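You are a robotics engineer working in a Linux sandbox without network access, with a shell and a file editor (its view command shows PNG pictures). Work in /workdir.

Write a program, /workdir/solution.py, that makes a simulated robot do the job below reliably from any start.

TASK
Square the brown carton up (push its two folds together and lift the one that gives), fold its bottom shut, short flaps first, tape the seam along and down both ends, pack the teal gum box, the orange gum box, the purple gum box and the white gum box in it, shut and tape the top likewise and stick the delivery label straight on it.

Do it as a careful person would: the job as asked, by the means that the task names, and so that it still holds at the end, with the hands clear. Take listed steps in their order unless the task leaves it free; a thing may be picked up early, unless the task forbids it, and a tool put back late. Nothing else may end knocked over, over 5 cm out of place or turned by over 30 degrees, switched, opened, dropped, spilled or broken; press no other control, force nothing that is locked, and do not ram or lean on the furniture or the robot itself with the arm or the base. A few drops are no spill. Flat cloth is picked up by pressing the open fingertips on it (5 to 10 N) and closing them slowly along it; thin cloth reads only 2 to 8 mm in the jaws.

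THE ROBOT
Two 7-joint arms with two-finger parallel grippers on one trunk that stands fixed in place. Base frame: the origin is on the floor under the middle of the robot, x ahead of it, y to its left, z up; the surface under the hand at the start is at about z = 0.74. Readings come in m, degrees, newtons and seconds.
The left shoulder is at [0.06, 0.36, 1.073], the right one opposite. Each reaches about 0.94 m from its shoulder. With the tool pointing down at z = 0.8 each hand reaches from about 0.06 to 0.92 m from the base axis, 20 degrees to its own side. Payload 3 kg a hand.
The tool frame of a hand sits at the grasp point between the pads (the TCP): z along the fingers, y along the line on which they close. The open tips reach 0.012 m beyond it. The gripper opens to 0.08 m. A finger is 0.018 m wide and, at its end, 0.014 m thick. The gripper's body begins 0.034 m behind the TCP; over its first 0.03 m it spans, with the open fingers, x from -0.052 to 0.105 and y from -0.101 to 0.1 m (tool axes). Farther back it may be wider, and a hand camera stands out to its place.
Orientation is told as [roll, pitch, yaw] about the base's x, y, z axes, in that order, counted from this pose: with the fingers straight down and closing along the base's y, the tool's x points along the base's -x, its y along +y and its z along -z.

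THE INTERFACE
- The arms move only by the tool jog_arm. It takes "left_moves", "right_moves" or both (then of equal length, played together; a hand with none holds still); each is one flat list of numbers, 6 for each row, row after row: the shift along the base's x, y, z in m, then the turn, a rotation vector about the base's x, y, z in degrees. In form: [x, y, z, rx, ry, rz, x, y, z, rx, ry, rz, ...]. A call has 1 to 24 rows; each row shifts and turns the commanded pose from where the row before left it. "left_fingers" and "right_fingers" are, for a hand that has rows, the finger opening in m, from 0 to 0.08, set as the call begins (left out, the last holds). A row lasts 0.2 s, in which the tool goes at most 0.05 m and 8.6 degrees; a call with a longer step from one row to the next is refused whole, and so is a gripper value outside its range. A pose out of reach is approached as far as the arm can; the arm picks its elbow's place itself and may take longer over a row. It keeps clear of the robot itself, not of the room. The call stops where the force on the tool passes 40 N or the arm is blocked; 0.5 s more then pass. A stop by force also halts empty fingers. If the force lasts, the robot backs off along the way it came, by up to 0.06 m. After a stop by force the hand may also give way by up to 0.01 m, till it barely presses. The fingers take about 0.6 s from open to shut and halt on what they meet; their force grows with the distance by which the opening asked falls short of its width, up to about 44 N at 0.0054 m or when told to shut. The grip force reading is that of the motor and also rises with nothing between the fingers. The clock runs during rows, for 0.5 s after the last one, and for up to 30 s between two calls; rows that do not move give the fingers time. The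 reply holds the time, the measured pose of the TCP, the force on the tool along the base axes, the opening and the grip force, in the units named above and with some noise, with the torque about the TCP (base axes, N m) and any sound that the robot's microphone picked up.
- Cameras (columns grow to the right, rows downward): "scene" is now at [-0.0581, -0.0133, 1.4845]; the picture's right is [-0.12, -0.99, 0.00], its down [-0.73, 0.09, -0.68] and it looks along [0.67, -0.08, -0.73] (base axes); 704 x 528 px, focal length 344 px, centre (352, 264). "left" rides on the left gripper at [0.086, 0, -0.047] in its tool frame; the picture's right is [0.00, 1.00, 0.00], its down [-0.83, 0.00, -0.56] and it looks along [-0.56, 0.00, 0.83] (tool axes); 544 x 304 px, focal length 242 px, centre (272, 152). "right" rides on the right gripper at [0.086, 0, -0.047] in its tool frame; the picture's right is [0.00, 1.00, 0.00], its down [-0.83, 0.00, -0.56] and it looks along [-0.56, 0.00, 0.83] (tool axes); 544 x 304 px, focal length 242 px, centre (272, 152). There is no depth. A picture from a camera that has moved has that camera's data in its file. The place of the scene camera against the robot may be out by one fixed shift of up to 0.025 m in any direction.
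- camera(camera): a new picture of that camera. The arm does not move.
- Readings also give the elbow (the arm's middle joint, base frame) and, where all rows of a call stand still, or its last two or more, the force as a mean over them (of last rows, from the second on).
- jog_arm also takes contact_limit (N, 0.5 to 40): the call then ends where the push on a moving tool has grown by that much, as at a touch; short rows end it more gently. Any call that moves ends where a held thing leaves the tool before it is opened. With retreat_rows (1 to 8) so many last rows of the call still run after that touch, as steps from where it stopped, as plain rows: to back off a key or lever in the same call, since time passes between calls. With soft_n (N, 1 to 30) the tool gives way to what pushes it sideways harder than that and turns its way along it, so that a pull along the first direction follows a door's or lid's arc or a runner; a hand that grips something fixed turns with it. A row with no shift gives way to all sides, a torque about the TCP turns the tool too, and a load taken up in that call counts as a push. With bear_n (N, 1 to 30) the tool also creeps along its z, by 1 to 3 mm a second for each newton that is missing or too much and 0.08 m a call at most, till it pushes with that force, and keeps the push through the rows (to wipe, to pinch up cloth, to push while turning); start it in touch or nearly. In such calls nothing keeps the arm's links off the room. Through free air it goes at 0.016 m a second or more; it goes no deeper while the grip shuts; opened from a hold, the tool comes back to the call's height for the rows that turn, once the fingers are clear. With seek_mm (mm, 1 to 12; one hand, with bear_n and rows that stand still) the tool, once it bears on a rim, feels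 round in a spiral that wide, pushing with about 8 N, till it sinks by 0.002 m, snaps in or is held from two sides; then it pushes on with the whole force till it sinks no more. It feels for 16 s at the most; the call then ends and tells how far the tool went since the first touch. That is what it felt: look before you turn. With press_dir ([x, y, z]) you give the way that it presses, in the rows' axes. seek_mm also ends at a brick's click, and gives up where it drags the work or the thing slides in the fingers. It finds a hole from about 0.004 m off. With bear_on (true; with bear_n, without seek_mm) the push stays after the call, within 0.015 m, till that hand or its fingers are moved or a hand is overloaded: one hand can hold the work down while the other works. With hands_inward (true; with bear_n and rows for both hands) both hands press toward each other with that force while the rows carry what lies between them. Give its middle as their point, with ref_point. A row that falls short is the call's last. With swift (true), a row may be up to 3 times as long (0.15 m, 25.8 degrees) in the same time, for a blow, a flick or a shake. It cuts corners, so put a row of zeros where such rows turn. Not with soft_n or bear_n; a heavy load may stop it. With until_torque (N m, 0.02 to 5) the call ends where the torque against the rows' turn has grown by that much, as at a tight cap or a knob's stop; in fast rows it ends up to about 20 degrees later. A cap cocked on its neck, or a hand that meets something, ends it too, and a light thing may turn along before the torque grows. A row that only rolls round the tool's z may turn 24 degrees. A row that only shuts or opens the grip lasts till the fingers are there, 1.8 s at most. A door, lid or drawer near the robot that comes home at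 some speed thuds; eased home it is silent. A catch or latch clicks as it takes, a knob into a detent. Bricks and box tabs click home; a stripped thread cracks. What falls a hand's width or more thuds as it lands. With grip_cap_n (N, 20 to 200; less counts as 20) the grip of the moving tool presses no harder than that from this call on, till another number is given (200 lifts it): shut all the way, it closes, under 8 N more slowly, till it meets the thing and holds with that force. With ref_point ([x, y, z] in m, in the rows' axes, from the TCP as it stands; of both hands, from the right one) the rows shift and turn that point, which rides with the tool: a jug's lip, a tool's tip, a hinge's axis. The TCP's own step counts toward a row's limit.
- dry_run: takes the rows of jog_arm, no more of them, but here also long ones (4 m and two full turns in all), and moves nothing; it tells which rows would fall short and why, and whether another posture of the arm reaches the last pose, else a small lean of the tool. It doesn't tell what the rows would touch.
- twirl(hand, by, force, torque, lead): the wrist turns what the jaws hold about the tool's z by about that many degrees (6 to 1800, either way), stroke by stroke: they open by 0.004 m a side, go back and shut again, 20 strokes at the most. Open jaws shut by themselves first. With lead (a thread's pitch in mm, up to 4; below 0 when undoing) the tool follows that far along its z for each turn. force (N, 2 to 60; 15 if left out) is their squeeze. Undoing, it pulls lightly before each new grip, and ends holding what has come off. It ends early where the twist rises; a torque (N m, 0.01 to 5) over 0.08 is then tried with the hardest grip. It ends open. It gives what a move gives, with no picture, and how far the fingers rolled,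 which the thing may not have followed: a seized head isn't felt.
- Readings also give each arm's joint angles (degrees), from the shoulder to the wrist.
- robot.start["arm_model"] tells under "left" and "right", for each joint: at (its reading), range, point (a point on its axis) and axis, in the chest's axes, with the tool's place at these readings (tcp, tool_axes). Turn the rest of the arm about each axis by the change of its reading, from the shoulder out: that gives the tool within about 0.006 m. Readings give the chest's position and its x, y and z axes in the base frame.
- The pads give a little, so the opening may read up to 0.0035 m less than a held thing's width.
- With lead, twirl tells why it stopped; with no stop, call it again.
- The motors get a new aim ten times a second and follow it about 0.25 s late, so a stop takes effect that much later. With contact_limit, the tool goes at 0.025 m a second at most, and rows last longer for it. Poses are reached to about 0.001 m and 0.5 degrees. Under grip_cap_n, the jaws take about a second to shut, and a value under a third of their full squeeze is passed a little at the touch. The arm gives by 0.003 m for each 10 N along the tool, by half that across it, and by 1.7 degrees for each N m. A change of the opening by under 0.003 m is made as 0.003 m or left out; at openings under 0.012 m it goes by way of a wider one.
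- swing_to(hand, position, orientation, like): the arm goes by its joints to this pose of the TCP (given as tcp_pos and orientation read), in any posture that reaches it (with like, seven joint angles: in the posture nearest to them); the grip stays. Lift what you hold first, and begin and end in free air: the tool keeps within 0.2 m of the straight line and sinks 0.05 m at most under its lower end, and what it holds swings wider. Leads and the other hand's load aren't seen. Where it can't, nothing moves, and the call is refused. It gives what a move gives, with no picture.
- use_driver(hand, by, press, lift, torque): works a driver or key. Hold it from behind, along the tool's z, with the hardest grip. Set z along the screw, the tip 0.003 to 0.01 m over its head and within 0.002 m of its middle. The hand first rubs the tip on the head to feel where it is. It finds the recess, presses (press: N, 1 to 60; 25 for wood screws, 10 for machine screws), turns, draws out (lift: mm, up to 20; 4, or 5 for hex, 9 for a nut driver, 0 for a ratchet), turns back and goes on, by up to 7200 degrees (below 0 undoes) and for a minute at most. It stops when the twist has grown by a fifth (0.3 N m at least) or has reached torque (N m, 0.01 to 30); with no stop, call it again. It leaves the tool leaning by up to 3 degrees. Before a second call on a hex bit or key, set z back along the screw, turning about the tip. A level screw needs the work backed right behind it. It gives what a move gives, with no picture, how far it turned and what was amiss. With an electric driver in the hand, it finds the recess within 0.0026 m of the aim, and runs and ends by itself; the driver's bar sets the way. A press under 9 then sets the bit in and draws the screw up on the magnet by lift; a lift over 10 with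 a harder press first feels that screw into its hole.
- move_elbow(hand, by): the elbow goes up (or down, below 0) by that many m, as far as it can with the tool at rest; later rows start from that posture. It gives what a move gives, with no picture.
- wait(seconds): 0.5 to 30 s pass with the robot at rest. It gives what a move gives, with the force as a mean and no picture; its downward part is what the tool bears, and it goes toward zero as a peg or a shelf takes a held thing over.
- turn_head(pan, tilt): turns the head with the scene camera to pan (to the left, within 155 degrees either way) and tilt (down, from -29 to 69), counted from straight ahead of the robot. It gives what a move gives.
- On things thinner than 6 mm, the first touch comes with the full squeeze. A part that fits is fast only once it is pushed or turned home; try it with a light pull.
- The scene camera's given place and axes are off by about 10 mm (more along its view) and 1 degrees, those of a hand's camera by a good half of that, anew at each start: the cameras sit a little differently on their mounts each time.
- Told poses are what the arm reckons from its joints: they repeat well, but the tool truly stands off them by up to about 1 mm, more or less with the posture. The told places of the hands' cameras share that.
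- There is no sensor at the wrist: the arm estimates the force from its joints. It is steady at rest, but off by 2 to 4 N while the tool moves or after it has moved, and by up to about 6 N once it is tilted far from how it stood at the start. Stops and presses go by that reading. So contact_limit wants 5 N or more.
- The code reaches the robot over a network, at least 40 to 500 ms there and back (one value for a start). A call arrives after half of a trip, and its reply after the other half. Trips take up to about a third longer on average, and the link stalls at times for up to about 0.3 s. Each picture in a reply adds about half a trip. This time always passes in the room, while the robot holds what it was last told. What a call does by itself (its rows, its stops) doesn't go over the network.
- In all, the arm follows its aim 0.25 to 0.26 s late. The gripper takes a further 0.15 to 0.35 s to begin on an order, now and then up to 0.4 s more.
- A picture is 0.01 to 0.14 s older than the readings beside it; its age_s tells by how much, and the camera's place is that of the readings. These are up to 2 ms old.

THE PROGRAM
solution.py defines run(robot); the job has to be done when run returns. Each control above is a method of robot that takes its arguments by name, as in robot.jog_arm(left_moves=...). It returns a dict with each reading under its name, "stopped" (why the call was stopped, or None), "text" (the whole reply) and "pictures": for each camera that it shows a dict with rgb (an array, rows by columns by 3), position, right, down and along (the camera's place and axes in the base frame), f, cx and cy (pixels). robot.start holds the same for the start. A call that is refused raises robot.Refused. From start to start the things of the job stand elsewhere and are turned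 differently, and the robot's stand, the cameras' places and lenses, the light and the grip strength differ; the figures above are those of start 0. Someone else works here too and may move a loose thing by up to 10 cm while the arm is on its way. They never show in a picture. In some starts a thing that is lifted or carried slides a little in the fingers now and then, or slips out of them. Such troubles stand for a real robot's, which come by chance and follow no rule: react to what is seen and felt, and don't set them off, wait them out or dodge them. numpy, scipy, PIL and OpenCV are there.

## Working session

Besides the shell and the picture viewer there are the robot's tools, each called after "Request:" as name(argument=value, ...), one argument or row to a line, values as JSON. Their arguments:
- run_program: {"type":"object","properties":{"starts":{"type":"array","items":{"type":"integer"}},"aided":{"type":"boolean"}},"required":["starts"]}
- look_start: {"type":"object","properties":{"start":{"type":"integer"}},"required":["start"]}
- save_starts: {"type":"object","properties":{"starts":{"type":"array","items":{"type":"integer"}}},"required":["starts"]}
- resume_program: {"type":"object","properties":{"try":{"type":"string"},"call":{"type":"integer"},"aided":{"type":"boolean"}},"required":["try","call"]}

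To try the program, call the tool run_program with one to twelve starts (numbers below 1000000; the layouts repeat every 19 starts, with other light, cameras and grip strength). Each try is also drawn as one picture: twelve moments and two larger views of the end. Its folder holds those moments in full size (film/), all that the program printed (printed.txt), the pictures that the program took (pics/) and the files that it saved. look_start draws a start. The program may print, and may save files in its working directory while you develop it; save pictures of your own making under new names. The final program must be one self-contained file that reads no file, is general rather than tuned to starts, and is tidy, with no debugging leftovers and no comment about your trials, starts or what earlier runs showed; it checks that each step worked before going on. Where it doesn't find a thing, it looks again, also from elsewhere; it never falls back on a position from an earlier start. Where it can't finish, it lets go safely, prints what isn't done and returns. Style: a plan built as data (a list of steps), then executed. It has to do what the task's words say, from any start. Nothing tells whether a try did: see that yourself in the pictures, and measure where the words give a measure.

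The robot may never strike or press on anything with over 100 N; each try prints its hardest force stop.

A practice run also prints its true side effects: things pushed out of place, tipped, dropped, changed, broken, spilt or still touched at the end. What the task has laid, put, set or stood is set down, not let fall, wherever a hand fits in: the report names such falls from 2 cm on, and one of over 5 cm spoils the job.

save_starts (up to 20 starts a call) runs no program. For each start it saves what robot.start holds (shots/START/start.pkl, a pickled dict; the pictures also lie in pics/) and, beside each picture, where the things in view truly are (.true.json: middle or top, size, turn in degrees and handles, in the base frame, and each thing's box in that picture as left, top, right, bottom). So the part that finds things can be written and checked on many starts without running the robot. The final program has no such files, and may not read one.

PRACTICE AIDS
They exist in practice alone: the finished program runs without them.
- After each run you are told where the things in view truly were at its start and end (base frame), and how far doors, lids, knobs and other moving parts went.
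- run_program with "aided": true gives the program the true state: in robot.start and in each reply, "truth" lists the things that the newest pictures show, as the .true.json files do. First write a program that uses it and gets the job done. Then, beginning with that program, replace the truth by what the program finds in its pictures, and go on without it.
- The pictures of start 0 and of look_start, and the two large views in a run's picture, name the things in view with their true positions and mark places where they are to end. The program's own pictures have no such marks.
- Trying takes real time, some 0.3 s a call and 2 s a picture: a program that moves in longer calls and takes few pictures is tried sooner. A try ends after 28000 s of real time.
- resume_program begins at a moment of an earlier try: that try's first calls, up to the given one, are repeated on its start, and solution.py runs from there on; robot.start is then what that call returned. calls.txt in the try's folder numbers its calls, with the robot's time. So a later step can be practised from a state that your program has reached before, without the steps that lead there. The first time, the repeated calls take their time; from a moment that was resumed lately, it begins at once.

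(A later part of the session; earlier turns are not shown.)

```bash
cd /workdir; cat src/p0_head.py src/p1_view.py
```

```text
"""Make up a carton, pack four gum boxes in it, tape it and label it."""
import re
from collections import namedtuple
from contextlib import suppress
from functools import partial
from itertools import combinations, product
from operator import itemgetter

import cv2
import numpy as np
from scipy import ndimage
from scipy.optimize import least_squares, minimize
from scipy.spatial.transform import Rotation

TABLE = 0.74
X, Y, Z = np.eye(3)
HANDS = ('left', 'right')
SIDE = {'left': 1, 'right': -1}
OTHER = {'left': 'right', 'right': 'left'}


class Trouble(Exception):
    """A step did not have the effect that it should have."""


# ---------------------------------------------------------------- geometry
# A pose is a pair (point, axes). Angles are in degrees, lengths in m.

def vec(*values):
    return np.array(values, float)


def unit(v):
    return np.asarray(v, float) / np.linalg.norm(v)


def cos(angle):
    return np.cos(np.radians(angle))


def sin(angle):
    return np.sin(np.radians(angle))


def wrap(angle, period=360):
    return (angle + period / 2) % period - period / 2


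def heading(yaw):
    return vec(cos(yaw), sin(yaw), 0)


def bearing(v):
    return np.degrees(np.arctan2(v[1], v[0]))


def rot(axis, angle):
    return Rotation.from_rotvec(unit(axis) * angle, degrees=True).as_matrix()


def frame(z, x):
    z = unit(z)
    x = unit(x - z * (x @ z))
    return np.column_stack([x, np.cross(z, x), z])


def down(yaw):
    """Tool axes with the fingers straight down and the camera looking along yaw."""
    return frame(-Z, -heading(yaw))


def lean(out, angle):
    """Tool axes with the camera on the side `out` and the wrist leaning that way."""
    return frame(-Z * cos(angle) - out * sin(angle), out)


def at(point, axes, x=0.0, y=0.0, z=0.012):
    """The pose that brings the tool's point (x, y, z), a fingertip by default, to `point`."""
    return point - axes @ vec(x, y, z), axes


def shifted(pose, by):
    return pose[0] + by, pose[1]


def raised(pose, height):
    return shifted(pose, Z * height)


def at_height(pose, height):
    return vec(*pose[0][:2], TABLE + height), pose[1]


def drawn_back(pose, distance):
    return shifted(pose, -distance * pose[1][:, 2])


def turned(pose, pivot, turn, new_pivot):
    return new_pivot + turn @ (pose[0] - pivot), turn @ pose[1]


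def stepped(pose, rows):
    """The poses to which rows of shifts and turns lead."""
    poses = []
    for row in rows:
        pose = pose[0] + row[:3], Rotation.from_rotvec(row[3:], degrees=True).as_matrix() @ pose[1]
        poses.append(pose)
    return poses


def on_table(x, y):
    return vec(x, y, TABLE)


def corners(xs, ys, zs):
    return np.array(list(product(xs, ys, zs)), float)


def placed(points, place):
    """Points of a thing's own frame in the base frame; place is (x, y, yaw) on the table."""
    c, s = cos(place[2]), sin(place[2])
    return points @ np.array([[c, s, 0], [-s, c, 0], [0, 0, 1]]) + on_table(*place[:2])


def unplaced(points, place):
    return (points - on_table(*place[:2])) @ rot(Z, place[2])


def bearings(place):
    """The middle of a place, the direction along it and the direction to the left of that."""
    return on_table(*place[:2]), heading(place[2]), heading(place[2] + 90)


def close_to(place, other, distance, angle):
    return np.hypot(*(place[:2] - other[:2])) < distance and abs(wrap(place[2] - other[2])) < angle


# ---------------------------------------------------------------- pictures

CELL = 0.004
GRID = np.stack(np.meshgrid(np.arange(0.2, 1.05, CELL), np.arange(-0.8, 0.8, CELL), TABLE, indexing='ij'), -1)[:, :, 0]


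def colour_masks(rgb, clear):
    """Sort the pixels by colour, taken against the bench and carton, which fill most of a picture."""
    light = np.log(cv2.GaussianBlur(rgb.astype(np.float32), (0, 0), 1) + 8)
    red, blue = light[..., 0] - light[..., 1], light[..., 2] - light[..., 1]
    brown = (clear > 0) & (red > 0.08) & (blue < -0.15)
    brown = brown if brown.mean() > 0.1 else clear > 0
    red, blue, level = (a - np.median(a[brown]) for a in (red, blue, light.mean(2)))
    grey = (blue > 0.18) & (abs(red + 0.24) < 0.2)
    masks = {'teal': (red < -0.55) & (blue < 0.45), 'orange': blue < -0.48, 'purple': (blue > 0.7) & (red > 0.15),
             'white': grey & (level > 0.15), 'dark': grey & (level < -0.1), 'foreign': (blue > 0.18) | (abs(red) > 0.4),
             'red': (red + 1.5 * blue.clip(0, 0.3) > 0.45) & (blue < 0.6), 'tape': (blue < -0.14) & (red > 0.05)}
    return {name: mask * clear for name, mask in masks.items()}


class View:
    """One picture of a hand camera, with the maps of edge directions that shapes are laid on."""

    def __init__(self, picture, hand, tool, opening, mount):
        self.hand = hand
        self.rgb = np.asarray(picture['rgb'], np.uint8)
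        self.f = picture['f']
        self.middle = vec(picture['cx'] - 0.5, picture['cy'] - 0.5)
        told = np.column_stack([picture[k] for k in ('right', 'down', 'along')])
        self.told = np.asarray(picture['position'], float), Rotation.from_matrix(told).as_matrix()
        self.correct(mount)
        self.clear = np.ones(self.rgb.shape[:2], np.float32)
        for side in (1, -1):
            finger = np.vstack([corners((-0.012, 0.012), (-0.002, 0.018), (0.014,)),
                                corners((-0.014, 0.014), (-0.002, 0.032), (-0.025,))])
            finger = (finger + Y * opening / 2) * (1, side, 1) @ tool[1].T + tool[0]
            cv2.fillConvexPoly(self.clear, cv2.convexHull(np.int32(self.pixels(finger))), 0)
        self.colours = colour_masks(self.rgb, self.clear)
        light = cv2.GaussianBlur(np.log(self.rgb.astype(np.float32) + 25), (0, 0), 0.8)
        gx, gy = cv2.Sobel(light, cv2.CV_32F, 1, 0), cv2.Sobel(light, cv2.CV_32F, 0, 1)
        tensor = np.dstack([(gx * gx - gy * gy).sum(2), (2 * gx * gy).sum(2), (gx * gx + gy * gy).sum(2)])
        grain = np.median(tensor[..., 2])
        broad, sharp = (cv2.GaussianBlur(tensor, (0, 0), blur) for blur in (1.2, 0.7))
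        broad = broad[..., :2] / (broad[..., 2:] + 3 * grain) * self.clear[..., None]
        sharp = sharp[..., :2] / np.sqrt(sharp[..., 2:] + 3 * grain) * self.clear[..., None]
        self.edges = {'coarse': cv2.GaussianBlur(broad, (0, 0), 2.5), 'plain': broad,
                      'fine': sharp / (np.sqrt(grain) * 8 + np.linalg.norm(sharp, axis=2, keepdims=True))}

    def correct(self, mount):
        """Apply the shift and turn by which the camera sits off its told place."""
        eye, axes = self.told
        self.eye = eye + axes @ mount[:3]
        self.axes = axes @ Rotation.from_rotvec(mount[3:]).as_matrix()

    def pixels(self, points):
        local = (points - self.eye) @ self.axes
        return self.middle + self.f * local[..., :2] / np.maximum(local[..., 2:], 1e-3)

    def rays(self, pixels):
        local = np.column_stack([(pixels - self.middle) / self.f, np.ones(len(pixels))])
        return local @ self.axes.T / np.linalg.norm(local, axis=1, keepdims=True)

    def sample(self, image, points):
        """Values of an image at a 2D array of points; zero outside the picture."""
        where = np.float32(self.pixels(points))
        return cv2.remap(image, where[..., 0], where[..., 1], cv2.INTER_LINEAR)

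    def agreement(self, points, tangents, detail):
        """How well the picture's edges run along the tangents at these points, from -1 to 1."""
        found = self.sample(self.edges[detail], points)
        dx, dy = np.moveaxis(self.pixels(points + 0.001 * tangents) - self.pixels(points), -1, 0)
        return (found[..., 0] * (dy * dy - dx * dx) - found[..., 1] * 2 * dx * dy) / (dx * dx + dy * dy + 1e-9)


def share(views, colour, points):
    """For each point, the share of the views that show this colour there; nan where none sees it."""
    points = np.array(points, ndmin=3)
    seen = sum(view.sample(view.clear, points) for view in views)
    hits = sum(view.sample(view.colours[colour], points) for view in views)
    return np.where(seen > 0.5, hits / np.maximum(seen, 0.5), np.nan)


def coverage(views, colour, points):
    """How much of a patch shows this colour; zero if it is mostly out of sight."""
    found = share(views, colour, points)
    return np.nanmean(found) if np.isnan(found).mean() < 0.6 else 0.0


def blobs(views, colour, height, width):
    """Middles of patches of about this width and colour that lie at this height, best first."""
    found = share(views, colour, GRID + Z * height)
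    inner = ndimage.uniform_filter(np.nan_to_num(found), round(0.8 * width / CELL))
    outer = ndimage.uniform_filter(np.nan_to_num(found, nan=0.5), round(2.5 * width / CELL))
    score = ndimage.gaussian_filter(inner - outer, 2)
    peaks = (score == ndimage.maximum_filter(score, 15)) & (score > 0.15)
    return GRID[peaks][np.argsort(-score[peaks])]


def calibrate(views):
    """Find how each hand camera truly sits: lines of sight to one feature have to meet."""
    sift = cv2.SIFT_create(contrastThreshold=0.02)
    features = []
    for view in views:
        keys, marks = sift.detectAndCompute(cv2.cvtColor(view.rgb, cv2.COLOR_RGB2GRAY), np.uint8(view.clear))
        if len(keys) > 2:
            features.append((view, np.array([key.pt for key in keys]) - 0.25, marks))
    pairs = []
    for (a, in_a, marks_a), (b, in_b, marks_b) in combinations(features, 2):
        nearest = cv2.BFMatcher().knnMatch(marks_a, marks_b, k=2)
        good = [m for m, second in nearest if m.distance < 0.8 * second.distance]
        pairs.append((a, in_a[[m.queryIdx for m in good]], b, in_b[[m.trainIdx for m in good]]))
    spread = vec(0.004, 0.004, 0.008, 0.008, 0.008, 0.008)

    def misses(guess):
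        for view in views:
            view.correct(guess.reshape(2, 6)[HANDS.index(view.hand)] * spread)
        gaps, heights = [], []
        for a, in_a, b, in_b in pairs:
            ray_a, ray_b, base = a.rays(in_a), b.rays(in_b), b.eye - a.eye
            normal = np.cross(ray_a, ray_b)
            square = (normal ** 2).sum(1) + 1e-9
            reach = (np.cross(base, ray_b) * normal).sum(1) / square
            gaps.append(normal @ base / np.sqrt(square) * a.f / np.maximum(reach, 0.2))
            heights.append(a.eye[2] + reach * ray_a[:, 2] - TABLE)
        return np.concatenate(gaps), np.concatenate(heights)

    guess = np.zeros(12)
    for gate in (16, 4, 1.5):
        gaps, heights = misses(guess)
        keep = (abs(gaps) < gate) & (heights > -0.04) & (heights < 0.2)
        guess = least_squares(lambda g: np.r_[misses(g)[0][keep], 0.4 * g], guess,
                              loss='cauchy', f_scale=gate / 3).x
    misses(guess)
    return dict(zip(HANDS, guess.reshape(2, 6) * spread))


# ---------------------------------------------------------------- shapes

def panel(corner, a, b):
    return np.array([corner, a, b], float)


def border(plate):
    o, a, b = plate
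    return [(o, o + a), (o + a, o + a + b), (o + a + b, o + b), (o + b, o)]


def cuboid(xs, ys, zs):
    o, (a, b, c) = vec(xs[0], ys[0], zs[0]), np.diag([np.ptp(xs), np.ptp(ys), np.ptp(zs)])
    return [panel(o + c, a, b), panel(o, a, c), panel(o + b, a, c), panel(o, b, c), panel(o + a, b, c)]


def ring(x, y, z, radius):
    points = [vec(x, y, z) + radius * heading(a) for a in range(0, 361, 15)]
    return list(zip(points, points[1:]))


class Shape:
    """Opaque panels and the lines that a picture should show, in the thing's own frame."""

    def __init__(self, panels=(), lines=None, spacing=0.008):
        self.panels = np.array(panels).reshape(-1, 3, 3)
        if lines is None:
            lines = [line for plate in panels for line in border(plate)]
        points, tangents = [], []
        for a, b in {tuple(np.round(np.add(a, b), 4)): (np.array(a), np.array(b)) for a, b in lines}.values():
            count = max(1, round(np.linalg.norm(b - a) / spacing))
            points += [a + (b - a) * (i + 0.5) / count for i in range(count)]
            tangents += [unit(b - a)] * count
        self.points, self.tangents = np.array(points), np.array(tangents)

    def seen_from(self, view, place):
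        """Which of the points no panel hides."""
        sight = (view.eye - on_table(*place[:2])) @ rot(Z, place[2]) - self.points
        seen = np.ones(len(sight), bool)
        for o, a, b in self.panels:
            local = np.linalg.inv(np.column_stack([a, b, unit(np.cross(a, b))])).T
            start, way = (self.points - o) @ local, sight @ local
            share = -start[:, 2] / (way[:, 2] + 1e-12)
            hit = start[:, :2] + share[:, None] * way[:, :2]
            seen &= ~((share > 0.012) & (hit > -0.002).all(1) & (hit < 1.002).all(1))
        return seen

    def match(self, views, place, detail='plain', shifts=np.zeros((1, 3)), seen=None):
        """Mean agreement with the pictures at `place`, once for each shift from there."""
        total, count = 0, 0
        for view, mask in zip(views, seen or [self.seen_from(view, place) for view in views]):
            if mask.any():
                points = placed(self.points[mask], place) + shifts[:, None]
                total += view.agreement(points, self.tangents[mask] @ rot(Z, place[2]).T, detail).sum(1)
                count += view.sample(view.clear, points).sum(1).clip(0.6 * mask.sum())
        return total / np.maximum(count, 1) + np.zeros(len(shifts))

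    def refine(self, views, place):
        for detail in ('coarse', 'fine'):
            seen = [self.seen_from(view, place) for view in views]
            steps = np.vstack([np.zeros(3), np.diag([0.003, 0.003, 2])])
            place = minimize(lambda p: -self.match(views, p, detail, seen=seen)[0], place, method='Nelder-Mead',
                             options=dict(initial_simplex=place + steps, xatol=0.01, fatol=1e-4)).x
        return place

    def search(self, views, near, reach, turn, stride=0.008):
        """The best place within `reach` and `turn` of `near`, and its match."""
        grid = np.arange(-reach, reach + 1e-6, stride)
        shifts = corners(grid, grid, (0,))
        trials = []
        for yaw in near[2] + np.linspace(-turn, turn, int(turn / 2.5) + 1):
            scores = self.match(views, (*near[:2], yaw), 'coarse', shifts)
            trials.append((scores.max(), (*(near[:2] + shifts[scores.argmax(), :2]), yaw)))
        places = [self.refine(views, vec(*place)) for _, place in sorted(trials)[-3:]]
        scores = [self.match(views, place)[0] for place in places]
        return places[np.argmax(scores)], max(scores)
```

```bash
cd /workdir; cat src/p2_models.py src/p3_rig.py
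```

```text
# ---------------------------------------------------------------- the things of the job

HALF_LENGTH, HALF_WIDTH = 0.097, 0.0645     # to the middle of the carton's walls
BOARD, FLAP = 0.004, 0.0635
ON_LEGS, UPRIGHT = 0.1595, 0.098            # height of the upper long creases
BOX_RESTS = ((0.07, 0.045, 0.036), (0.07, 0.036, 0.045), (0.045, 0.036, 0.07))
GUN_ROLL, GUN_ROLLER = vec(0.081, 0.028, 0), vec(0.1865, -0.032, 0)     # from where the handle is gripped
GUN_MIDDLE, GUN_SIZE = vec(0.045, 0.019, 0), (0.307, 0.125, 0.058)
HANDLE = 0.023
LABEL_HEIGHT, LABEL_TAB, LABEL_PANEL = 0.075, 0.026, 0.054


def flat_carton():
    """The folded carton; x starts in the middle of the lower long wall and runs to the fold that gives."""
    lines = []
    for x0, x1, z0, z1, crease in ((-0.094, 0.028, 0.008, 0.012, 0.043), (0.032, 0.219, 0.012, 0.008, 0.047)):
        lines += [((x0, y, z0), (x1, y, z1)) for y in (crease, -crease, crease + FLAP, -crease - FLAP)]
    lines += [((x, -0.11, 0.006), (x, 0.11, 0.006)) for x in (-0.094, 0.22)]
    lines += [((x, s * 0.048, 0.01), (x, s * 0.108, 0.01)) for x in (0.028, 0.03, 0.032) for s in (1, -1)]
    return Shape(lines=lines, spacing=0.012)


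def ajar_carton(angle):
    """The carton lying as the flat one does, but with its short walls raised by an angle."""
    hinge, long = vec(-0.095, 0, BOARD), X * 0.19
    short, out = vec(cos(angle), 0, sin(angle)) * 0.125, vec(-sin(angle), 0, cos(angle)) * BOARD
    walls = ((hinge, long, 0.048), (hinge + short + Z * BOARD, long, 0.048),
             (hinge + out, short, 0.044), (hinge + long - out, short, 0.044))
    return Shape([panel(start - Y * (crease + FLAP), side, 2 * Y * (crease + FLAP)) for start, side, crease in walls],
                 spacing=0.012)


def carton(upper=(0, 0), lower=(0, 0), corner=88, tilt=np.eye(3)):
    """The opened carton, x along it. upper and lower tell how far the (short, long) flaps are folded in."""
    long, short = X * HALF_LENGTH, heading(corner) * HALF_WIDTH
    panels, lines = [], []
    for kind, (middle, half, crease) in enumerate(((long, short, 0.044), (short, long, 0.048))):
        for side in (1, -1):
            inward = unit(np.cross(Z, half))
            inward *= -np.sign(inward @ middle) * side
            panels.append(panel(side * middle - half - Z * crease, 2 * half, 2 * crease * Z))
            lines += border(panels[-1])[1::2] * kind
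            flap = half - unit(half) * 0.003
            for end, angles in ((Z, upper), (-Z, lower)):
                panels.append(panel(side * middle - flap + end * crease, 2 * flap,
                                    FLAP * (end * cos(angles[kind]) + inward * sin(angles[kind]))))
                hinge, one_side, tip, other_side = border(panels[-1])
                if angles[1] == 90:
                    lines += [hinge, one_side, other_side] * kind
                else:
                    lines += [one_side, tip, other_side] + [hinge] * (angles[kind] != 0)
    panels, lines = np.array(panels) @ tilt.T, np.array(lines) @ tilt.T
    lift = Z * (BOARD / 4 - lines[..., 2].min())
    panels[:, 0] += lift
    return Shape(panels, lines + lift, spacing=0.012)


def gum_box(size, base=0.0):
    sides = cuboid((-size[0] / 2, size[0] / 2), (-size[1] / 2, size[1] / 2), (base, base + size[2]))
    return Shape(sides[:1] if base else sides, spacing=0.005)


def tape_gun(upside_down):
    """The tape gun lying flat, x from its grip to its roll; upside down it shows its side plate."""
    if upside_down:
        plate = [vec(x, y, 0.056) for x, y in ((0.004, -0.015), (0.004, 0.041), (0.114, 0.041), (0.196, -0.03),
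                                               (0.187, -0.042), (0.141, -0.03), (0.004, -0.015))]
        lines = [*zip(plate, plate[1:]), *ring(*GUN_ROLL[:2], 0.053, 0.054)[2:10:2],
                 *border(panel((-0.106, -0.009, 0.034), vec(0.1, 0, 0.006), Y * 0.018))[::2]]
    else:
        lines = border(panel((-0.106, -0.0085, 0.043), X * 0.125, Y * 0.018))
        for middle, radius in ((GUN_ROLL, 0.054), (GUN_ROLL, 0.038), (GUN_ROLLER, 0.0115)):
            lines += ring(*middle[:2], 0.053, radius)[::2]
    return Shape(lines=np.multiply(lines, (1, -1 if upside_down else 1, 1)), spacing=0.006)


def label(height):
    return Shape([panel((-0.04, -0.025, height), X * 0.08, Y * 0.05)], spacing=0.004)


def patch(xs, ys, zs):
    """Points spread over a rectangle or block."""
    return corners(*(np.unique(np.linspace(*np.broadcast_to(span, 2), 7)) for span in (xs, ys, zs)))


def best_views(views, point, count=3):
    """The nearest of the views that show the surroundings of a point."""
    around = patch((-0.03, 0.03), (-0.03, 0.03), 0)[None] + point
    good = [view for view in views if view.sample(view.clear, around).mean() > 0.7]
    return sorted(good, key=lambda view: np.linalg.norm(view.eye - point))[:count]


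def refind_box(views, box):
    """The box, if the pictures show its edges about where it was last seen."""
    place, match = gum_box(box[1]).search(views, box[0], 0.015, 10, 0.005)
    return (place, box[1]) if match > 0.6 else None


def find_box(views, colour, skip):
    """Place and size of the gum box of this colour on the bench, or None."""
    for spot in [spot for spot in blobs(views, colour, 0.036, 0.045) if not skip(spot)][:4]:
        near, fits = best_views(views, spot + Z * 0.036), []
        for size in BOX_RESTS if near else ():
            place, match = gum_box(size).search(near, vec(*spot[:2], 0), 0.025, 90, 0.005)
            top = placed(patch((-0.4, 0.4), (-0.4, 0.4), 1) * size, place)
            if match > 0.52 and coverage(near, colour, top) > 0.3:
                fits.append((match, place, size))
        if fits:
            return max(fits, key=itemgetter(0))[1:]
    return None


def red_bars(views):
    """Middles and directions of the long red patches that single pictures show, the longest first."""
    bars = []
    for view in views:
        red = ndimage.binary_opening(view.sample(view.colours['red'], GRID + Z * 0.035) > 0.5, np.ones((3, 3)))
        patches, count = ndimage.label(red)
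        for cells in (GRID[patches == number + 1] for number in range(count)):
            spread, axes = np.linalg.eigh(np.cov(cells[:, :2].T))
            width, length = np.sqrt(12 * spread)
            if 0.05 < length < 0.18 and width < length / 2:
                bars.append((length, cells.mean(0), bearing(axes[:, 1])))
    return [bar[1:] for bar in sorted(bars, key=itemgetter(0), reverse=True)]


def fit_gun(views, near, upside_down, reach):
    """Match, place and side of the gun near a place; no match unless its handle and hub show red."""
    place, match = tape_gun(upside_down).search(views, near, reach, 10, 0.004)
    handle = patch((-0.05, -0.01), (-0.005, 0.005), 0.04)
    hub = patch((0.07, 0.09), (-0.058, -0.048) if upside_down else (0.02, 0.04), 0.053)
    red = min(coverage(views, 'red', placed(points, place)) for points in (handle, hub))
    return match * (red > 0.3), place, upside_down


def find_gun(views):
    """Place of the tape gun and whether it lies upside down, or None. Its red handle gives it away."""
    for middle, yaw in red_bars(views)[:4]:
        near = best_views([view for view in views if coverage([view], 'red', middle + Z * 0.035) > 0.5], middle)
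        fits = [fit_gun(near, vec(*(middle + heading(way) * 0.044)[:2], way), upside_down, 0.04)
                for way, upside_down in product((yaw, yaw + 180), (False, True)) if near]
        best = max(fits, key=itemgetter(0), default=(0,))
        if best[0] > 0.55:
            return best[1:]
    return None


def find_handle(views):
    """The middle of the gun's red handle and the direction to its head, however the gun stands or leans; or None."""
    cores = [np.float32(ndimage.distance_transform_edt(view.colours['red']) - 1).clip(0, 4) / 4 for view in views]

    def red_length(bars):
        """Over how many handle lengths, as the pictures show them, each bar lies on red."""
        middles, ways = bars[:, :3], bars[:, 3:] / np.linalg.norm(bars[:, 3:], axis=1, keepdims=True)
        points, total = middles[:, None] + ways[:, None] * np.linspace(-0.055, 0.055, 12)[:, None], 0
        for view, core in zip(views, cores):
            sight = middles - view.eye
            across = np.linalg.norm(np.cross(sight, ways), axis=1) / np.linalg.norm(sight, axis=1)
            total += across * view.sample(core, points).mean(1) ** 2
        return total

    space = np.vstack(GRID[::2, ::2] + Z * np.arange(0.012, 0.24, 0.008)[:, None, None, None])
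    redness = sum(view.sample(core, space) for view, core in zip(views, cores))
    spots = space.reshape(-1, 3)[np.argsort(redness, axis=None)[-400:]]
    ways = [heading(yaw) * cos(rise) + Z * sin(rise) for yaw in range(0, 360, 20) for rise in (0, 20, 40, 65)]
    bars = np.array([(*spot, *way * 0.06) for spot in spots for way in ways])
    bar = bars[red_length(bars).argmax()]
    fit = minimize(lambda bar: -red_length(bar[None])[0], bar, method='Nelder-Mead',
                   options=dict(initial_simplex=bar + np.vstack([np.zeros(6), np.eye(6) * 0.008])))
    if -fit.fun < 1.5:
        return None
    middle, way, roll = fit.x[:3], unit(fit.x[3:]), patch(*[(-0.035, 0.035)] * 3)
    return middle, max((way, -way), key=lambda way: coverage(views, 'tape', middle + way * 0.125 + roll))


def find_label(views):
    """Place of the label on its feeder, x pointing into the feeder, or None."""
    for spot in blobs(views, 'white', LABEL_HEIGHT, 0.05)[:6]:
        near = best_views(views, spot + Z * LABEL_HEIGHT)
        if near:
            place, match = label(LABEL_HEIGHT).search(near, vec(*spot[:2], 0), 0.025, 90, 0.005)
            beside = np.vstack([patch((0, 0.04), (s * 0.032, s * 0.05), LABEL_HEIGHT) for s in (1, -1)])
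            if match > 0.7 and coverage(near, 'dark', placed(beside, place)) > 0.7:
                return place
    return None


def standing_ground(views, loose_things, feeder):
    """Distance from each cell of the bench to the feeder, leaflet and devices; below zero within them."""
    seen, hits = np.zeros((2, *GRID.shape[:2]))
    for view in views:
        clear = view.clear.copy()
        for place, size in loose_things:
            outline = view.pixels(placed(corners((-0.55, 0.55), (-0.55, 0.55), (0, 1.05)) * size, place))
            cv2.fillConvexPoly(clear, cv2.convexHull(np.int32(outline)), 0)
        seen += view.sample(clear, GRID)
        hits += view.sample(view.colours['foreign'] * clear, GRID)
    taken = (hits > 0.7 * seen) & (seen > 0.5) & (GRID[..., 0] > 0.55)
    taken = ndimage.binary_opening(ndimage.binary_closing(taken, iterations=2), np.ones((7, 7)))
    local = unplaced(GRID, feeder)
    taken |= (abs(local[..., 0] - 0.04) < 0.055) & (abs(local[..., 1]) < 0.06)
    taken = ndimage.grey_closing(np.maximum.accumulate(taken, axis=0), (1, 30))
    return CELL * (ndimage.distance_transform_edt(~taken) - ndimage.distance_transform_edt(taken))


# ---------------------------------------------------------------- the arms

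CAMERA = vec(0.086, 0, -0.047), frame(vec(-0.5619, 0, 0.8272), Y)
CRUISE = 0.3        # a height over the bench at which the hands clear everything
POSTURE = [25, -23, 0, 137, 14, 67, -15]


def each(make):
    """One value for each hand, made from its side: 1 for the left, -1 for the right."""
    return {hand: make(SIDE[hand]) for hand in HANDS}


def camera_pose(eye, target, yaw):
    """The pose in which the hand's camera looks from `eye` at `target`, with the fingers towards yaw."""
    along = target - eye
    axes = frame(along, np.cross(heading(yaw), along)) @ CAMERA[1].T
    return eye - axes @ CAMERA[0], axes


HOME = each(lambda side: camera_pose(vec(0.36, 0.2 * side, 1.16), vec(0.52, 0, 0.84), -35 * side))
ASIDE = each(lambda side: (vec(0.42, 0.52 * side, 1.1), down(0)))


def tilt_and_yaw(hand, axes):
    """Split the tool's axes into a tilt from straight down and a yaw within the wrist's range."""
    hinge = np.cross(-Z, axes[:, 2]) + 1e-9
    tilt = unit(hinge) * np.arctan2(np.linalg.norm(hinge), -axes[2, 2])
    middle = -60 * SIDE[hand]
    return tilt, middle + wrap(bearing(Rotation.from_rotvec(-tilt).apply(-axes[:, 0])) - middle)


def flight(hand, start, goal, tip=np.zeros(3)):
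    """A path on which the tool's point `tip` goes straight and the wrist stays within its range."""
    (tilt, yaw), (new_tilt, new_yaw) = tilt_and_yaw(hand, start[1]), tilt_and_yaw(hand, goal[1])
    here, there = start[0] + start[1] @ tip, goal[0] + goal[1] @ tip
    return [at(here + (there - here) * f,
               Rotation.from_rotvec(tilt + (new_tilt - tilt) * f).as_matrix() @ down(yaw + (new_yaw - yaw) * f), *tip)
            for f in np.arange(1, 7) / 6]


def within_reach(hand, pose):
    wrist = pose[0] - 0.21 * pose[1][:, 2]
    return (np.linalg.norm(wrist - vec(0.06, 0.36 * SIDE[hand], 1.073)) < 0.765
            and abs(tilt_and_yaw(hand, pose[1])[1] + 60 * SIDE[hand]) < 145)


class Rig:
    """The two arms with their cameras. `aim` holds the commanded pose of each hand."""

    def __init__(self, robot):
        self.robot, self.reading = robot, robot.start
        self.aim = {hand: self.pose(hand) for hand in HANDS}
        self.mounts = {hand: np.zeros(6) for hand in HANDS}
        self.moves = 0

    def pose(self, hand):
        turn = Rotation.from_euler('xyz', self.reading[hand + '_orientation'], degrees=True)
        return vec(*self.reading[hand + '_tcp_pos']), turn.as_matrix() @ down(0)

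    def opening(self, hand):
        return self.reading[hand + '_opening']

    def support(self, hand):
        return self.reading[hand + '_contact_force'][2]

    def torque(self, hand):
        return vec(*self.reading[hand + '_wrist_torque'])

    def holds(self, hand, width=None):
        if width is not None and abs(self.opening(hand) + 0.001 - width) > 0.005:
            return False
        return self.opening(hand) > 0.008 and self.reading[hand + '_grasp_force'] > 12

    def free_hands(self):
        return [hand for hand in HANDS if not self.holds(hand)]

    def move(self, paths, step=0.04, turn=7.5, jaws=None, rest=0, touch=None, jolts=2):
        """Take each hand to a pose, or through a list of poses. Tells whether a touch ended the move.

        A slow move that a jolt has stopped is taken up again; a lasting obstacle ends it.
        """
        legs = []
        for hand, path in paths.items():
            poses = [self.aim[hand]] + (path if isinstance(path, list) else [path])
            legs.append([np.r_[b[0] - a[0], Rotation.from_matrix(b[1] @ a[1].T).as_rotvec(degrees=True)]
                         for a, b in zip(poses, poses[1:])])
        legs = np.array(legs)
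        sizes = np.linalg.norm(legs.reshape(len(legs), -1, 2, 3), axis=3) / (step, turn)
        counts = np.ceil(sizes.max((0, 2))).clip(1).astype(int)
        rows = dict(zip(paths, np.pad(np.repeat(legs / counts[:, None], counts, axis=1), ((0, 0), (0, rest), (0, 0)))))
        total = counts.sum() + rest
        ways = {hand: stepped(self.aim[hand], rows.get(hand, np.zeros((total, 6)))) for hand in HANDS}
        options = {} if jaws is None else {hand + '_fingers': jaws for hand in paths}
        if touch:
            options['contact_limit'] = touch
        for first in range(0, total, 24):
            stop = self.play({hand: part[first:first + 24] for hand, part in rows.items()}, options)
            jolt = re.search(r'row (\d+).* passed its limit', stop)
            if touch and 'changed by as much' in stop:
                return True
            if jolt and jolts and step <= 0.02:
                remaining = {hand: way[first + int(jolt[1]) - 1:] for hand, way in ways.items()}
                return self.move(remaining, step, turn, rest=1, touch=touch, jolts=jolts - 1)
            if stop:
                raise Trouble(stop)
        return False

    def play(self, rows, options):
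        """Make one call of the arms; tells why it was stopped, if it was."""
        moves = {hand + '_moves': part.ravel().tolist() for hand, part in rows.items()}
        self.reading = self.robot.jog_arm(**moves, **options)
        self.moves += 1
        stop = self.reading['stopped'] or ''
        self.aim.update({hand: stepped(self.aim[hand], part)[-1] for hand, part in rows.items()})
        for hand in HANDS:
            if stop or hand + ' hand out of reach' in self.reading['text']:
                short = np.linalg.norm(self.aim[hand][0] - self.pose(hand)[0])
                self.aim[hand] = self.pose(hand)
                stop = stop or 'a pose is out of reach' * bool(short > 0.012)
        return stop

    def fly(self, goals, jaws=None, tip=np.zeros(3)):
        """Move briskly through free air."""
        paths = {hand: flight(hand, self.aim[hand], goal, tip) for hand, goal in goals.items()}
        self.move(paths, 0.049, 8.5, jaws, rest=1)
        self.aim.update({hand: self.pose(hand) for hand in goals})

    def hover(self, hand, pose, jaws=None):
        """Come to a pose from straight above, with the other hand out of the way."""
        self.fly({hand: at_height(pose, CRUISE), OTHER[hand]: ASIDE[OTHER[hand]]}, jaws)
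        self.move({hand: pose}, rest=1)

    def climb(self, hand):
        self.move({hand: at_height(self.aim[hand], CRUISE)})

    def rise(self, hands, height, step=0.04):
        self.move({hand: raised(self.aim[hand], height) for hand in hands}, step)

    def grip(self, hand, opening):
        self.move({hand: self.aim[hand]}, jaws=opening, rest=4)

    def dwell(self, seconds):
        self.reading = self.robot.wait(seconds=seconds)

    def feel(self, hand, pose, start, limit, sense, goal, stiffness, stride=0.004):
        """Advance along pose(x) in small steps until sense() has grown by `goal`; gives that x."""
        self.move({hand: pose(start)}, 0.01, rest=3)
        x, zero = start, sense()
        while sense() - zero < 0.88 * goal:
            x += np.clip((goal - sense() + zero) / stiffness, 0.001, stride)
            if x > limit:
                raise Trouble('the hand felt nothing where the carton should be')
            self.move({hand: pose(x)}, 0.004, rest=2)
        return x

    def press(self, hand, pose, start, limit, force, stride=0.004):
        """Lower a hand from `start` below the pose until it bears with this force; gives the depth."""
        return self.feel(hand, lambda x: raised(pose, -x), start, limit, partial(self.support, hand),
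                         force, 2800, stride)

    def slide(self, hand, path, force, jaws):
        """Press the fingertips on a thing at the first pose and draw it along the path."""
        self.hover(hand, raised(path[0], 0.05), jaws)
        depth = self.press(hand, path[0], -0.015, 0.015, force)
        self.move({hand: [raised(pose, -depth) for pose in path]}, 0.015, 5, rest=2)
        self.climb(hand)

    def go_home(self):
        """Bring the free hands to where they watch the carton, with the elbows up."""
        away = {hand: HOME[hand] for hand in self.free_hands()
                if np.linalg.norm(self.aim[hand][0] - HOME[hand][0]) > 0.005}
        if away:
            self.fly(away, jaws=0.08)
        for hand in away:
            if abs(np.subtract(self.reading[hand + '_joint angles'], POSTURE)).max() > 10:
                self.swing(hand, HOME[hand], POSTURE)

    def swing(self, hand, pose, posture):
        orientation = Rotation.from_matrix(pose[1] @ down(0).T).as_euler('xyz', degrees=True)
        self.reading = self.robot.swing_to(hand=hand, position=pose[0].tolist(), orientation=orientation.tolist(),
                                           like=posture)
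        self.moves += 1
        self.aim[hand] = self.pose(hand)

    def look(self, hand):
        picture = self.robot.camera(camera=hand)['pictures'][hand]
        return View(picture, hand, self.pose(hand), self.opening(hand), self.mounts[hand])

    def let_go(self):
        """Set down whatever is held, open the hands and draw them back and up."""
        for hand in HANDS:
            if self.holds(hand):
                self.move({hand: at_height(self.aim[hand], 0.02)}, 0.005, touch=8)
                self.grip(hand, min(0.08, self.opening(hand) + 0.012))
        low = [hand for hand in HANDS if self.aim[hand][0][2] < TABLE + CRUISE - 0.03]
        if len(low) == 2:
            apart = unit((self.aim['left'][0] - self.aim['right'][0]) * (1, 1, 0)) * 0.025
            self.move({hand: shifted(self.aim[hand], apart * SIDE[hand]) for hand in low}, 0.01)
        if low:
            self.move({hand: drawn_back(self.aim[hand], 0.03) for hand in low}, 0.01)
            self.move({hand: at_height(self.aim[hand], CRUISE) for hand in low}, 0.02)
        self.go_home()
```

```bash
cd /workdir; cat src/p4_job.py src/p6_plan.py
```

```text
# ---------------------------------------------------------------- what is known of the bench

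COLOURS = ('teal', 'orange', 'purple', 'white')
SLOTS = np.array([on_table(0.46, y) for y in (0.59, 0.49, 0.39, 0.29)] + [on_table(0.36, 0.26)])
OPENING_PLACE = vec(0.47, 0.0, -90)
AJAR = {f'{angle} degrees open': angle for angle in range(9, 72, 7)}
STAGES = {
    'flat': flat_carton(),
    **{name: ajar_carton(angle) for name, angle in AJAR.items()},
    'square': carton(tilt=rot(X, 90)),
    'standing': carton(),
    'short flaps in': carton((90, 0)),
    'bottom shut': carton((90, 50)),
    'bottom taped': carton((90, 90)),
    'on end': carton((90, 90), tilt=rot(Y, 90)),
    'open': carton((0, 0), (90, 90), 93),
    'spread': carton((0, -55), (90, 90), 93),
    'top short flaps in': carton((58, -55), (90, 90), 93),
    'top shut': carton((88, 47), (90, 90), 93),
    'sealed': carton((90, 90), (90, 90), 93),
}
HALVES = {'left': on_table(0.63, 0.10), 'right': on_table(0.63, -0.28)}
# Each hand searches its half of the bench with the camera at (ahead, outwards, up) from the middle of that half,
# aimed at (ahead, outwards), and with the fingers turned inwards by an angle.
LOOKOUTS = (((-0.23, 0.04, 0.34), (0, 0), 0), ((-0.11, 0.02, 0.4), (0, 0), 0),
            ((-0.05, 0.22, 0.38), (0, 0), 90), ((0.01, 0.08, 0.38), (0, 0), 135),
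            ((-0.13, 0.34, 0.4), (-0.1, 0.22), 70), ((-0.2, 0.36, 0.42), (-0.08, 0.36), 0),
            ((-0.27, 0.2, 0.4), (-0.17, 0.14), 10))


class Job:
    """The robot, and where the things were last seen."""

    def __init__(self, robot):
        self.rig = Rig(robot)
        self.stage, self.carton = 'flat', None
        self.boxes, self.packed, self.carried = {}, {}, None
        self.gun_home, self.gun_away = None, False
        self.label = self.ground = None
        self.work = vec(0.53, 0.0, 5)
        self.views, self.viewed_at = [], None

    def scan(self):
        """Pictures of the bench from one lookout after the other; yields all that were taken so far."""
        views, hands = [], self.rig.free_hands()
        self.rig.go_home()
        for eye, target, yaw in LOOKOUTS:
            self.rig.fly({hand: camera_pose(*(HALVES[hand] + vec(1, SIDE[hand], 1) * p for p in (eye, (*target, 0))),
                                            -yaw * SIDE[hand]) for hand in hands})
            views = views + [self.rig.look(hand) for hand in hands]
            yield views

    def seek(self, what, find, views=()):
        """Find a thing in these pictures, or else in new ones from more and more places."""
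        found = find(views) if views else None
        if found is None:
            found = next((found for found in map(find, self.scan()) if found is not None), None)
            self.rig.go_home()
        if found is None:
            raise Trouble(f'the {what} is not to be seen')
        return found

    def watch(self):
        """The pictures of the free hands from their home poses; new ones if anything has moved since."""
        self.rig.go_home()
        if self.viewed_at != self.rig.moves:
            self.views, self.viewed_at = [self.rig.look(hand) for hand in self.rig.free_hands()], self.rig.moves
        return self.views

    def sight(self, *stages):
        """Find the carton, and tell which of these stages it is at."""
        self.stage, self.carton = self.seek('carton', partial(find_carton, stages, self.carton), self.watch())
        return self.stage

    def room_at(self, points):
        cells = (points - GRID[0, 0])[:, :2] / CELL
        return ndimage.map_coordinates(self.ground, cells.T, order=1, mode='nearest')

    def other_boxes(self, colour=None):
        return [box for name, box in self.boxes.items() if name != colour]

    def obstacles(self, but=None):
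        """Places and sizes of the loose things that a hand has to stay clear of."""
        things = self.other_boxes(but) + [(self.label, (0.08, 0.05, LABEL_HEIGHT))]
        if self.stage != 'flat':
            things.append((self.carton, 2 * abs(STAGES[self.stage].points).max(0) * (1, 1, 0.5) + BOARD))
        return things

    def seek_box(self, colour, views=()):
        def taken(spot):
            return (self.ground is not None and self.room_at(spot[None])[0] < -0.03
                    or any(np.hypot(*(spot - place)[:2]) < 0.03 for place, _ in self.other_boxes(colour)))

        self.boxes[colour] = self.seek(colour + ' gum box', partial(find_box, colour=colour, skip=taken), views)

    def check_box(self, colour, hand):
        """Make sure that the hand's camera shows the box where it should be; if not, search for it."""
        found = refind_box([self.rig.look(hand)], self.boxes[colour])
        if found is None:
            self.rig.climb(hand)
            self.seek_box(colour)
            raise Trouble(f'the {colour} gum box was not where it should be')
        self.boxes[colour] = found


def find_carton(stages, expected, views):
    """The stage and place that fit best, searched ever farther from the expected place."""
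    fits = []
    for area, enough in (((expected, 0.024, 10, 0.008), 0.42), ((expected, 0.12, 20, 0.012), 0.38),
                         ((vec(0.55, 0, 0), 0.24, 180, 0.012), 0.35)):
        fits += [(stage, *STAGES[stage].search(views[-4:], *area)) for stage in stages]
        stage, place, match = max(fits, key=itemgetter(2))
        if match > (0.35 if stage == 'flat' else enough):
            return stage, place
    return None


def find_flat_carton(views):
    place, match = STAGES['flat'].search(views[-4:], vec(0.62, -0.12, 0), 0.24, 180, 0.012)
    return place if match > 0.36 else None


def survey(job):
    rig = job.rig
    views = next(views for views in job.scan() if len(views) == 8)
    rig.mounts = calibrate(views)
    job.carton = job.seek('carton', find_flat_carton, views[:4])
    job.gun_home, _ = job.seek('tape gun', find_gun, views)
    job.label = job.seek('label', find_label, views)
    for colour in COLOURS:
        job.seek_box(colour, views)
    job.work[0] = np.clip(job.label[0] - 0.235, 0.515, 0.53)
    gun = vec(*placed(GUN_MIDDLE, job.gun_home)[:2], job.gun_home[2]), GUN_SIZE
    job.ground = standing_ground(views, [gun, *job.boxes.values()], job.label)


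# ---------------------------------------------------------------- taking and setting down

HAND = np.vstack([patch((-0.02, 0.02), (-0.1, 0.1), -0.034), patch((-0.052, -0.03), (-0.016, 0.016), -0.046),
                  patch((0.075, 0.107), (-0.016, 0.016), -0.05), patch((-0.045, 0.045), (-0.1, 0.1), -0.1)])
FINGER = np.vstack([patch((-0.009, 0.009), (0, 0.014), 0.012), patch((-0.01, 0.01), (0, 0.026), -0.022)])


def room_around(job, points, things):
    """How far these points stay from the things and from all that stands at the back of the bench."""
    apart, above = job.room_at(points), points[:, 2] - TABLE - 0.08
    gaps = [np.where(apart > 0, np.maximum(apart, above), (above + 2.5 * apart) / 2)]
    for place, size in things:
        gaps.append((abs(unplaced(points, place)) - np.multiply(size, (0.5, 0.5, 1))).max(1))
    return np.min(gaps)


def clearance(job, pose, opening, things):
    finger = FINGER + Y * opening / 2
    return room_around(job, np.vstack([HAND, finger, finger * (1, -1, 1)]) @ pose[1].T + pose[0], things)


def roomiest(job, strokes, things):
    """The hand and the stroke of its fingertips that leave the most room."""
    options = []
    for hand, stroke in product(HANDS, strokes):
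        if all(within_reach(hand, pose) for pose in stroke) and stroke[-1][0][0] > 0.38:
            start, end = (clearance(job, pose, 0.012, things) for pose in stroke)
            options.append((3 * min(start, 0.01) + min(end, 0.1) + 0.01 * SIDE[hand] * stroke[0][0][1], hand, stroke))
    if not options:
        raise Trouble('no hand can get at the thing')
    return max(options, key=itemgetter(0))[1:]


def draw_out(job, place, size, things, ways=range(90, 271, 45)):
    """Slide a thing that leaves the hand no room into the open, pressing on the trailing part of its top."""
    strokes = []
    for way in ways:
        behind = 1 / max(abs(heading(way - place[2])[:2]) / np.multiply(size[:2], 0.5)) - 0.01
        pose = at(placed(Z * size[2], place) - heading(way) * behind, lean(heading(way), 25), x=-0.009)
        strokes.append([pose, shifted(pose, heading(way) * 0.08)])
    job.rig.slide(*roomiest(job, strokes, things), 7, 0.012)


def descend_and_grip(rig, hand, pose, width=None):
    rig.move({hand: raised(pose, 0.06)})
    if rig.move({hand: pose}, 0.005, touch=12):
        raise Trouble('the fingers met something on the way down')
    rig.grip(hand, 0.0)
    if not rig.holds(hand, width):
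        rig.grip(hand, 0.08 if rig.holds(hand) else 0.012)
        raise Trouble('the grip is not as wide as it should be')


def set_down(rig, hand, pose, width, opening):
    rig.move({hand: raised(pose, 0.03)}, 0.03)
    if not rig.holds(hand, width):
        raise Trouble('the load has left the fingers')
    rig.move({hand: pose}, 0.005, touch=10)
    rig.grip(hand, opening)


# ---------------------------------------------------------------- gum boxes

Grasp = namedtuple('Grasp', 'cost room hand pose width slot')
BOX_LENGTH, BOX_WIDTH, BOX_HEIGHT = BOX_RESTS[0]


def gape(width):
    return min(0.08, width + 0.022)


def grasps(job, colour):
    """The ways to take a box and set it on a free slot, each with a cost that is lower the safer it is."""
    place, size = job.boxes[colour]
    free = [slot for slot in SLOTS
            if all(np.hypot(*(slot - other)[:2]) > 0.085 for other, _ in job.other_boxes(colour))]
    for hand, quarter, tilt in product(HANDS, range(4), (0, 15, 25)):
        width = size[1 - quarter % 2]
        pose = placed(Z * (size[2] - 0.001), place), lean(-heading(place[2] + 90 * quarter), tilt)
        ends = [(slot + Z * size[2], lean(Y * SIDE[hand], tilt)) for slot in free]
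        ends = [end for end in ends if within_reach(hand, end) and within_reach(hand, raised(end, 0.13))]
        if ends and within_reach(hand, pose) and within_reach(hand, raised(pose, 0.13)):
            room = min(clearance(job, pose, gape(width), job.obstacles(colour)), 0.012)
            cost = (-1000 * room + abs(tilt) / 15 + 3 * (width > 0.06) + (hand == 'right')
                    + abs(tilt_and_yaw(hand, pose[1])[1] + 30 * SIDE[hand]) / 90)
            yield Grasp(cost, room, hand, pose, width, ends[0])


def best_grasp(job, colour):
    return min(grasps(job, colour), key=itemgetter(0), default=Grasp(np.inf, 0, *[None] * 4))


def pick_box(job, colour, hand, pose, width):
    """Look at a box again from just above it, and grip it."""
    before = job.boxes[colour][0]
    job.rig.hover(hand, drawn_back(pose, 0.13), gape(width))
    job.check_box(colour, hand)
    now = job.boxes[colour][0]
    pose = turned(pose, on_table(*before[:2]), rot(Z, now[2] - before[2]), on_table(*now[:2]))
    descend_and_grip(job.rig, hand, pose, width)


def lay_flat(job, colour):
    """Push a box that stands on a narrow side over, near its top."""
    rig, (place, size) = job.rig, job.boxes[colour]
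    strokes = [[at(placed(vec(0, way * s, size[2] - 0.006), place), down(place[2] + 90 * facing)) for s in (-0.04, 0.02)]
               for way, facing in product((1, -1), repeat=2)]
    hand, (start, end) = roomiest(job, strokes, job.obstacles(colour))
    rig.hover(hand, raised(start, 0.06), 0.012)
    if not rig.move({hand: start}, 0.005, touch=12):
        rig.move({hand: end}, 0.006)
    rig.climb(hand)


def in_slot(job, colour):
    place, size = job.boxes[colour]
    return size == BOX_RESTS[0] and np.hypot(*(SLOTS[:, :2] - place[:2]).T).min() < 0.03


def park(job, colour):
    """Bring a box a step nearer to lying flat on a slot."""
    rig, (place, size), grasp = job.rig, job.boxes[colour], best_grasp(job, colour)
    if grasp.room < 0.006:
        draw_out(job, place, size, job.obstacles(colour))
        job.seek_box(colour)
    elif size != BOX_RESTS[0]:
        lay_flat(job, colour)
        job.seek_box(colour)
    else:
        hand, height = grasp.hand, 0.1 if job.stage == 'flat' else 0.19
        pick_box(job, colour, hand, grasp.pose, grasp.width)
        rig.rise([hand], height)
        rig.fly({hand: raised(grasp.slot, height)})
        turn = bearing(grasp.slot[1][:, 1]) - bearing(grasp.pose[1][:, 1])
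        job.boxes[colour] = vec(*grasp.slot[0][:2], place[2] + turn), size
        try:
            set_down(rig, hand, grasp.slot, grasp.width, gape(grasp.width))
        finally:
            rig.move({hand: drawn_back(grasp.slot, 0.13)}, rest=1)
            job.check_box(colour, hand)
        rig.climb(hand)


def loose_boxes(job):
    return [colour for colour in job.boxes if not in_slot(job, colour)]


def clear_bench(job):
    """Set the boxes aside, the easiest first."""
    for _ in range(2 * len(COLOURS)):
        if loose_boxes(job):
            park(job, min(loose_boxes(job), key=lambda colour: best_grasp(job, colour).cost))


def lower_stack(job):
    """The end of the carton that holds fewer boxes, and the height of its top."""
    count, end = min((list(job.packed.values()).count(end), end) for end in (-1, 1))
    return end, 2 * BOARD + count * BOX_HEIGHT


def pack(job, colour):
    """Carry a box in from the side and lay it on the lower of the two stacks in the carton."""
    rig = job.rig
    clear_bench(job)
    middle, along, across = bearings(job.carton)
    end, level = lower_stack(job)
    place, _ = job.boxes[colour]
    pick_box(job, colour, 'left', (placed(Z * (BOX_HEIGHT + 0.002), place), down(wrap(place[2] + 45, 180) - 45)), BOX_WIDTH)
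    job.carried = colour
    pose = middle + along * end * 0.04 + Z * max(0.0665, level + BOX_HEIGHT + 0.002), frame(-Z, -along * end)
    over = at_height(pose, 0.21)
    rig.rise(['left'], 0.1)
    rig.fly({'left': shifted(over, across * 0.2)})
    rig.move({'left': over}, rest=1)
    set_down(rig, 'left', pose, BOX_WIDTH, BOX_WIDTH + 0.008)
    rig.climb('left')


def find_inside(job, colour, views):
    """The end of the carton at which the pictures show this box in it, or None."""
    for spot in blobs(views, colour, lower_stack(job)[1] + BOX_HEIGHT, BOX_WIDTH):
        along, across, _ = unplaced(spot, job.carton)
        if abs(along) < 0.08 and abs(across) < 0.055:
            return 1 if along > 0 else -1
    return None


def is_packed(job, colour):
    job.sight('spread')
    if colour != job.carried:
        return False
    end = find_inside(job, colour, job.views)
    if end is None:
        middle = on_table(*job.carton[:2])
        job.rig.fly({'right': ASIDE['right'], 'left': camera_pose(middle + Z * 0.36, middle, job.carton[2])})
        end = find_inside(job, colour, [job.rig.look('left')])
    if end is None:
        job.seek_box(colour)
    else:
        job.packed[colour] = end
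        del job.boxes[colour]
    job.carried = None
    return end is not None
# ---------------------------------------------------------------- the plan

Step = namedtuple('Step', 'name act done')


def reached(stage, *earlier):
    return lambda job: carton_is(job, stage, *earlier)


PLAN = [
    Step('find the things', survey, lambda job: job.ground is not None),
    Step('set the gum boxes aside', clear_bench, lambda job: not loose_boxes(job)),
    Step('draw the flat carton near', centre_flat, lambda job: carton_is(job, 'flat', place=OPENING_PLACE)),
    Step('square the carton up', square_up, reached('square', 'flat', *AJAR)),
    Step('stand it bottom up', stand_up, reached('standing', 'square')),
    Step('fold the short bottom flaps', fold_bottom_short, reached('short flaps in', 'standing')),
    Step('turn it lengthwise', turn_lengthwise, lambda job: carton_is(job, 'short flaps in', place=job.work)),
    Step('fold the long bottom flaps', fold_bottom_long, reached('bottom shut', 'short flaps in')),
    Step('tape the bottom', partial(tape_seam, height=ON_LEGS),
         lambda job: is_taped(job, ON_LEGS, 'bottom taped', 'bottom shut')),
    Step('put the tape gun back', recover_gun, lambda job: not job.gun_away),
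    Step('tip it on end', lambda job: tip_over(job, (0, 0.1115), (0, 0.099), 45, 0.04), reached('on end', 'bottom taped')),
    Step('tip it on its bottom', lambda job: tip_over(job, (-0.028, 0.099), (0, 0.0785), 55, 0.025),
         reached('open', 'on end')),
    Step('spread the long top flaps', spread_flaps, reached('spread', 'open')),
    *[Step(f'pack the {colour} gum box', partial(pack, colour=colour), partial(is_packed, colour=colour))
      for colour in COLOURS],
    Step('fold the short top flaps', fold_top_short, reached('top short flaps in', 'spread')),
    Step('fold the long top flaps', fold_top_long, reached('top shut', 'top short flaps in')),
    Step('tape the top', partial(tape_seam, height=UPRIGHT), lambda job: is_taped(job, UPRIGHT, 'sealed', 'top shut')),
    Step('put the tape gun back', recover_gun, lambda job: not job.gun_away),
    Step('make way to the label', make_way, lambda job: carton_is(job, 'sealed', place=label_station(job))),
    Step('stick the label on', stick_label, is_labelled),
]
ATTEMPTS = 6


def carry_out(job, step, troubles):
    """Do a step until its check passes; tells whether it has."""
    for attempt in range(ATTEMPTS + 1):
        try:
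            if step.done(job):
                return True
            if attempt < ATTEMPTS:
                step.act(job)
        except troubles as trouble:
            print(f'{step.name}: {trouble}')
            with suppress(*troubles):
                job.rig.let_go()
    return False


def run(robot):
    job = Job(robot)
    for number, step in enumerate(PLAN):
        if not carry_out(job, step, (Trouble, robot.Refused)):
            print('Not done:', '; '.join(later.name for later in PLAN[number:]))
            return
    print('The carton is packed, taped and labelled.')
```

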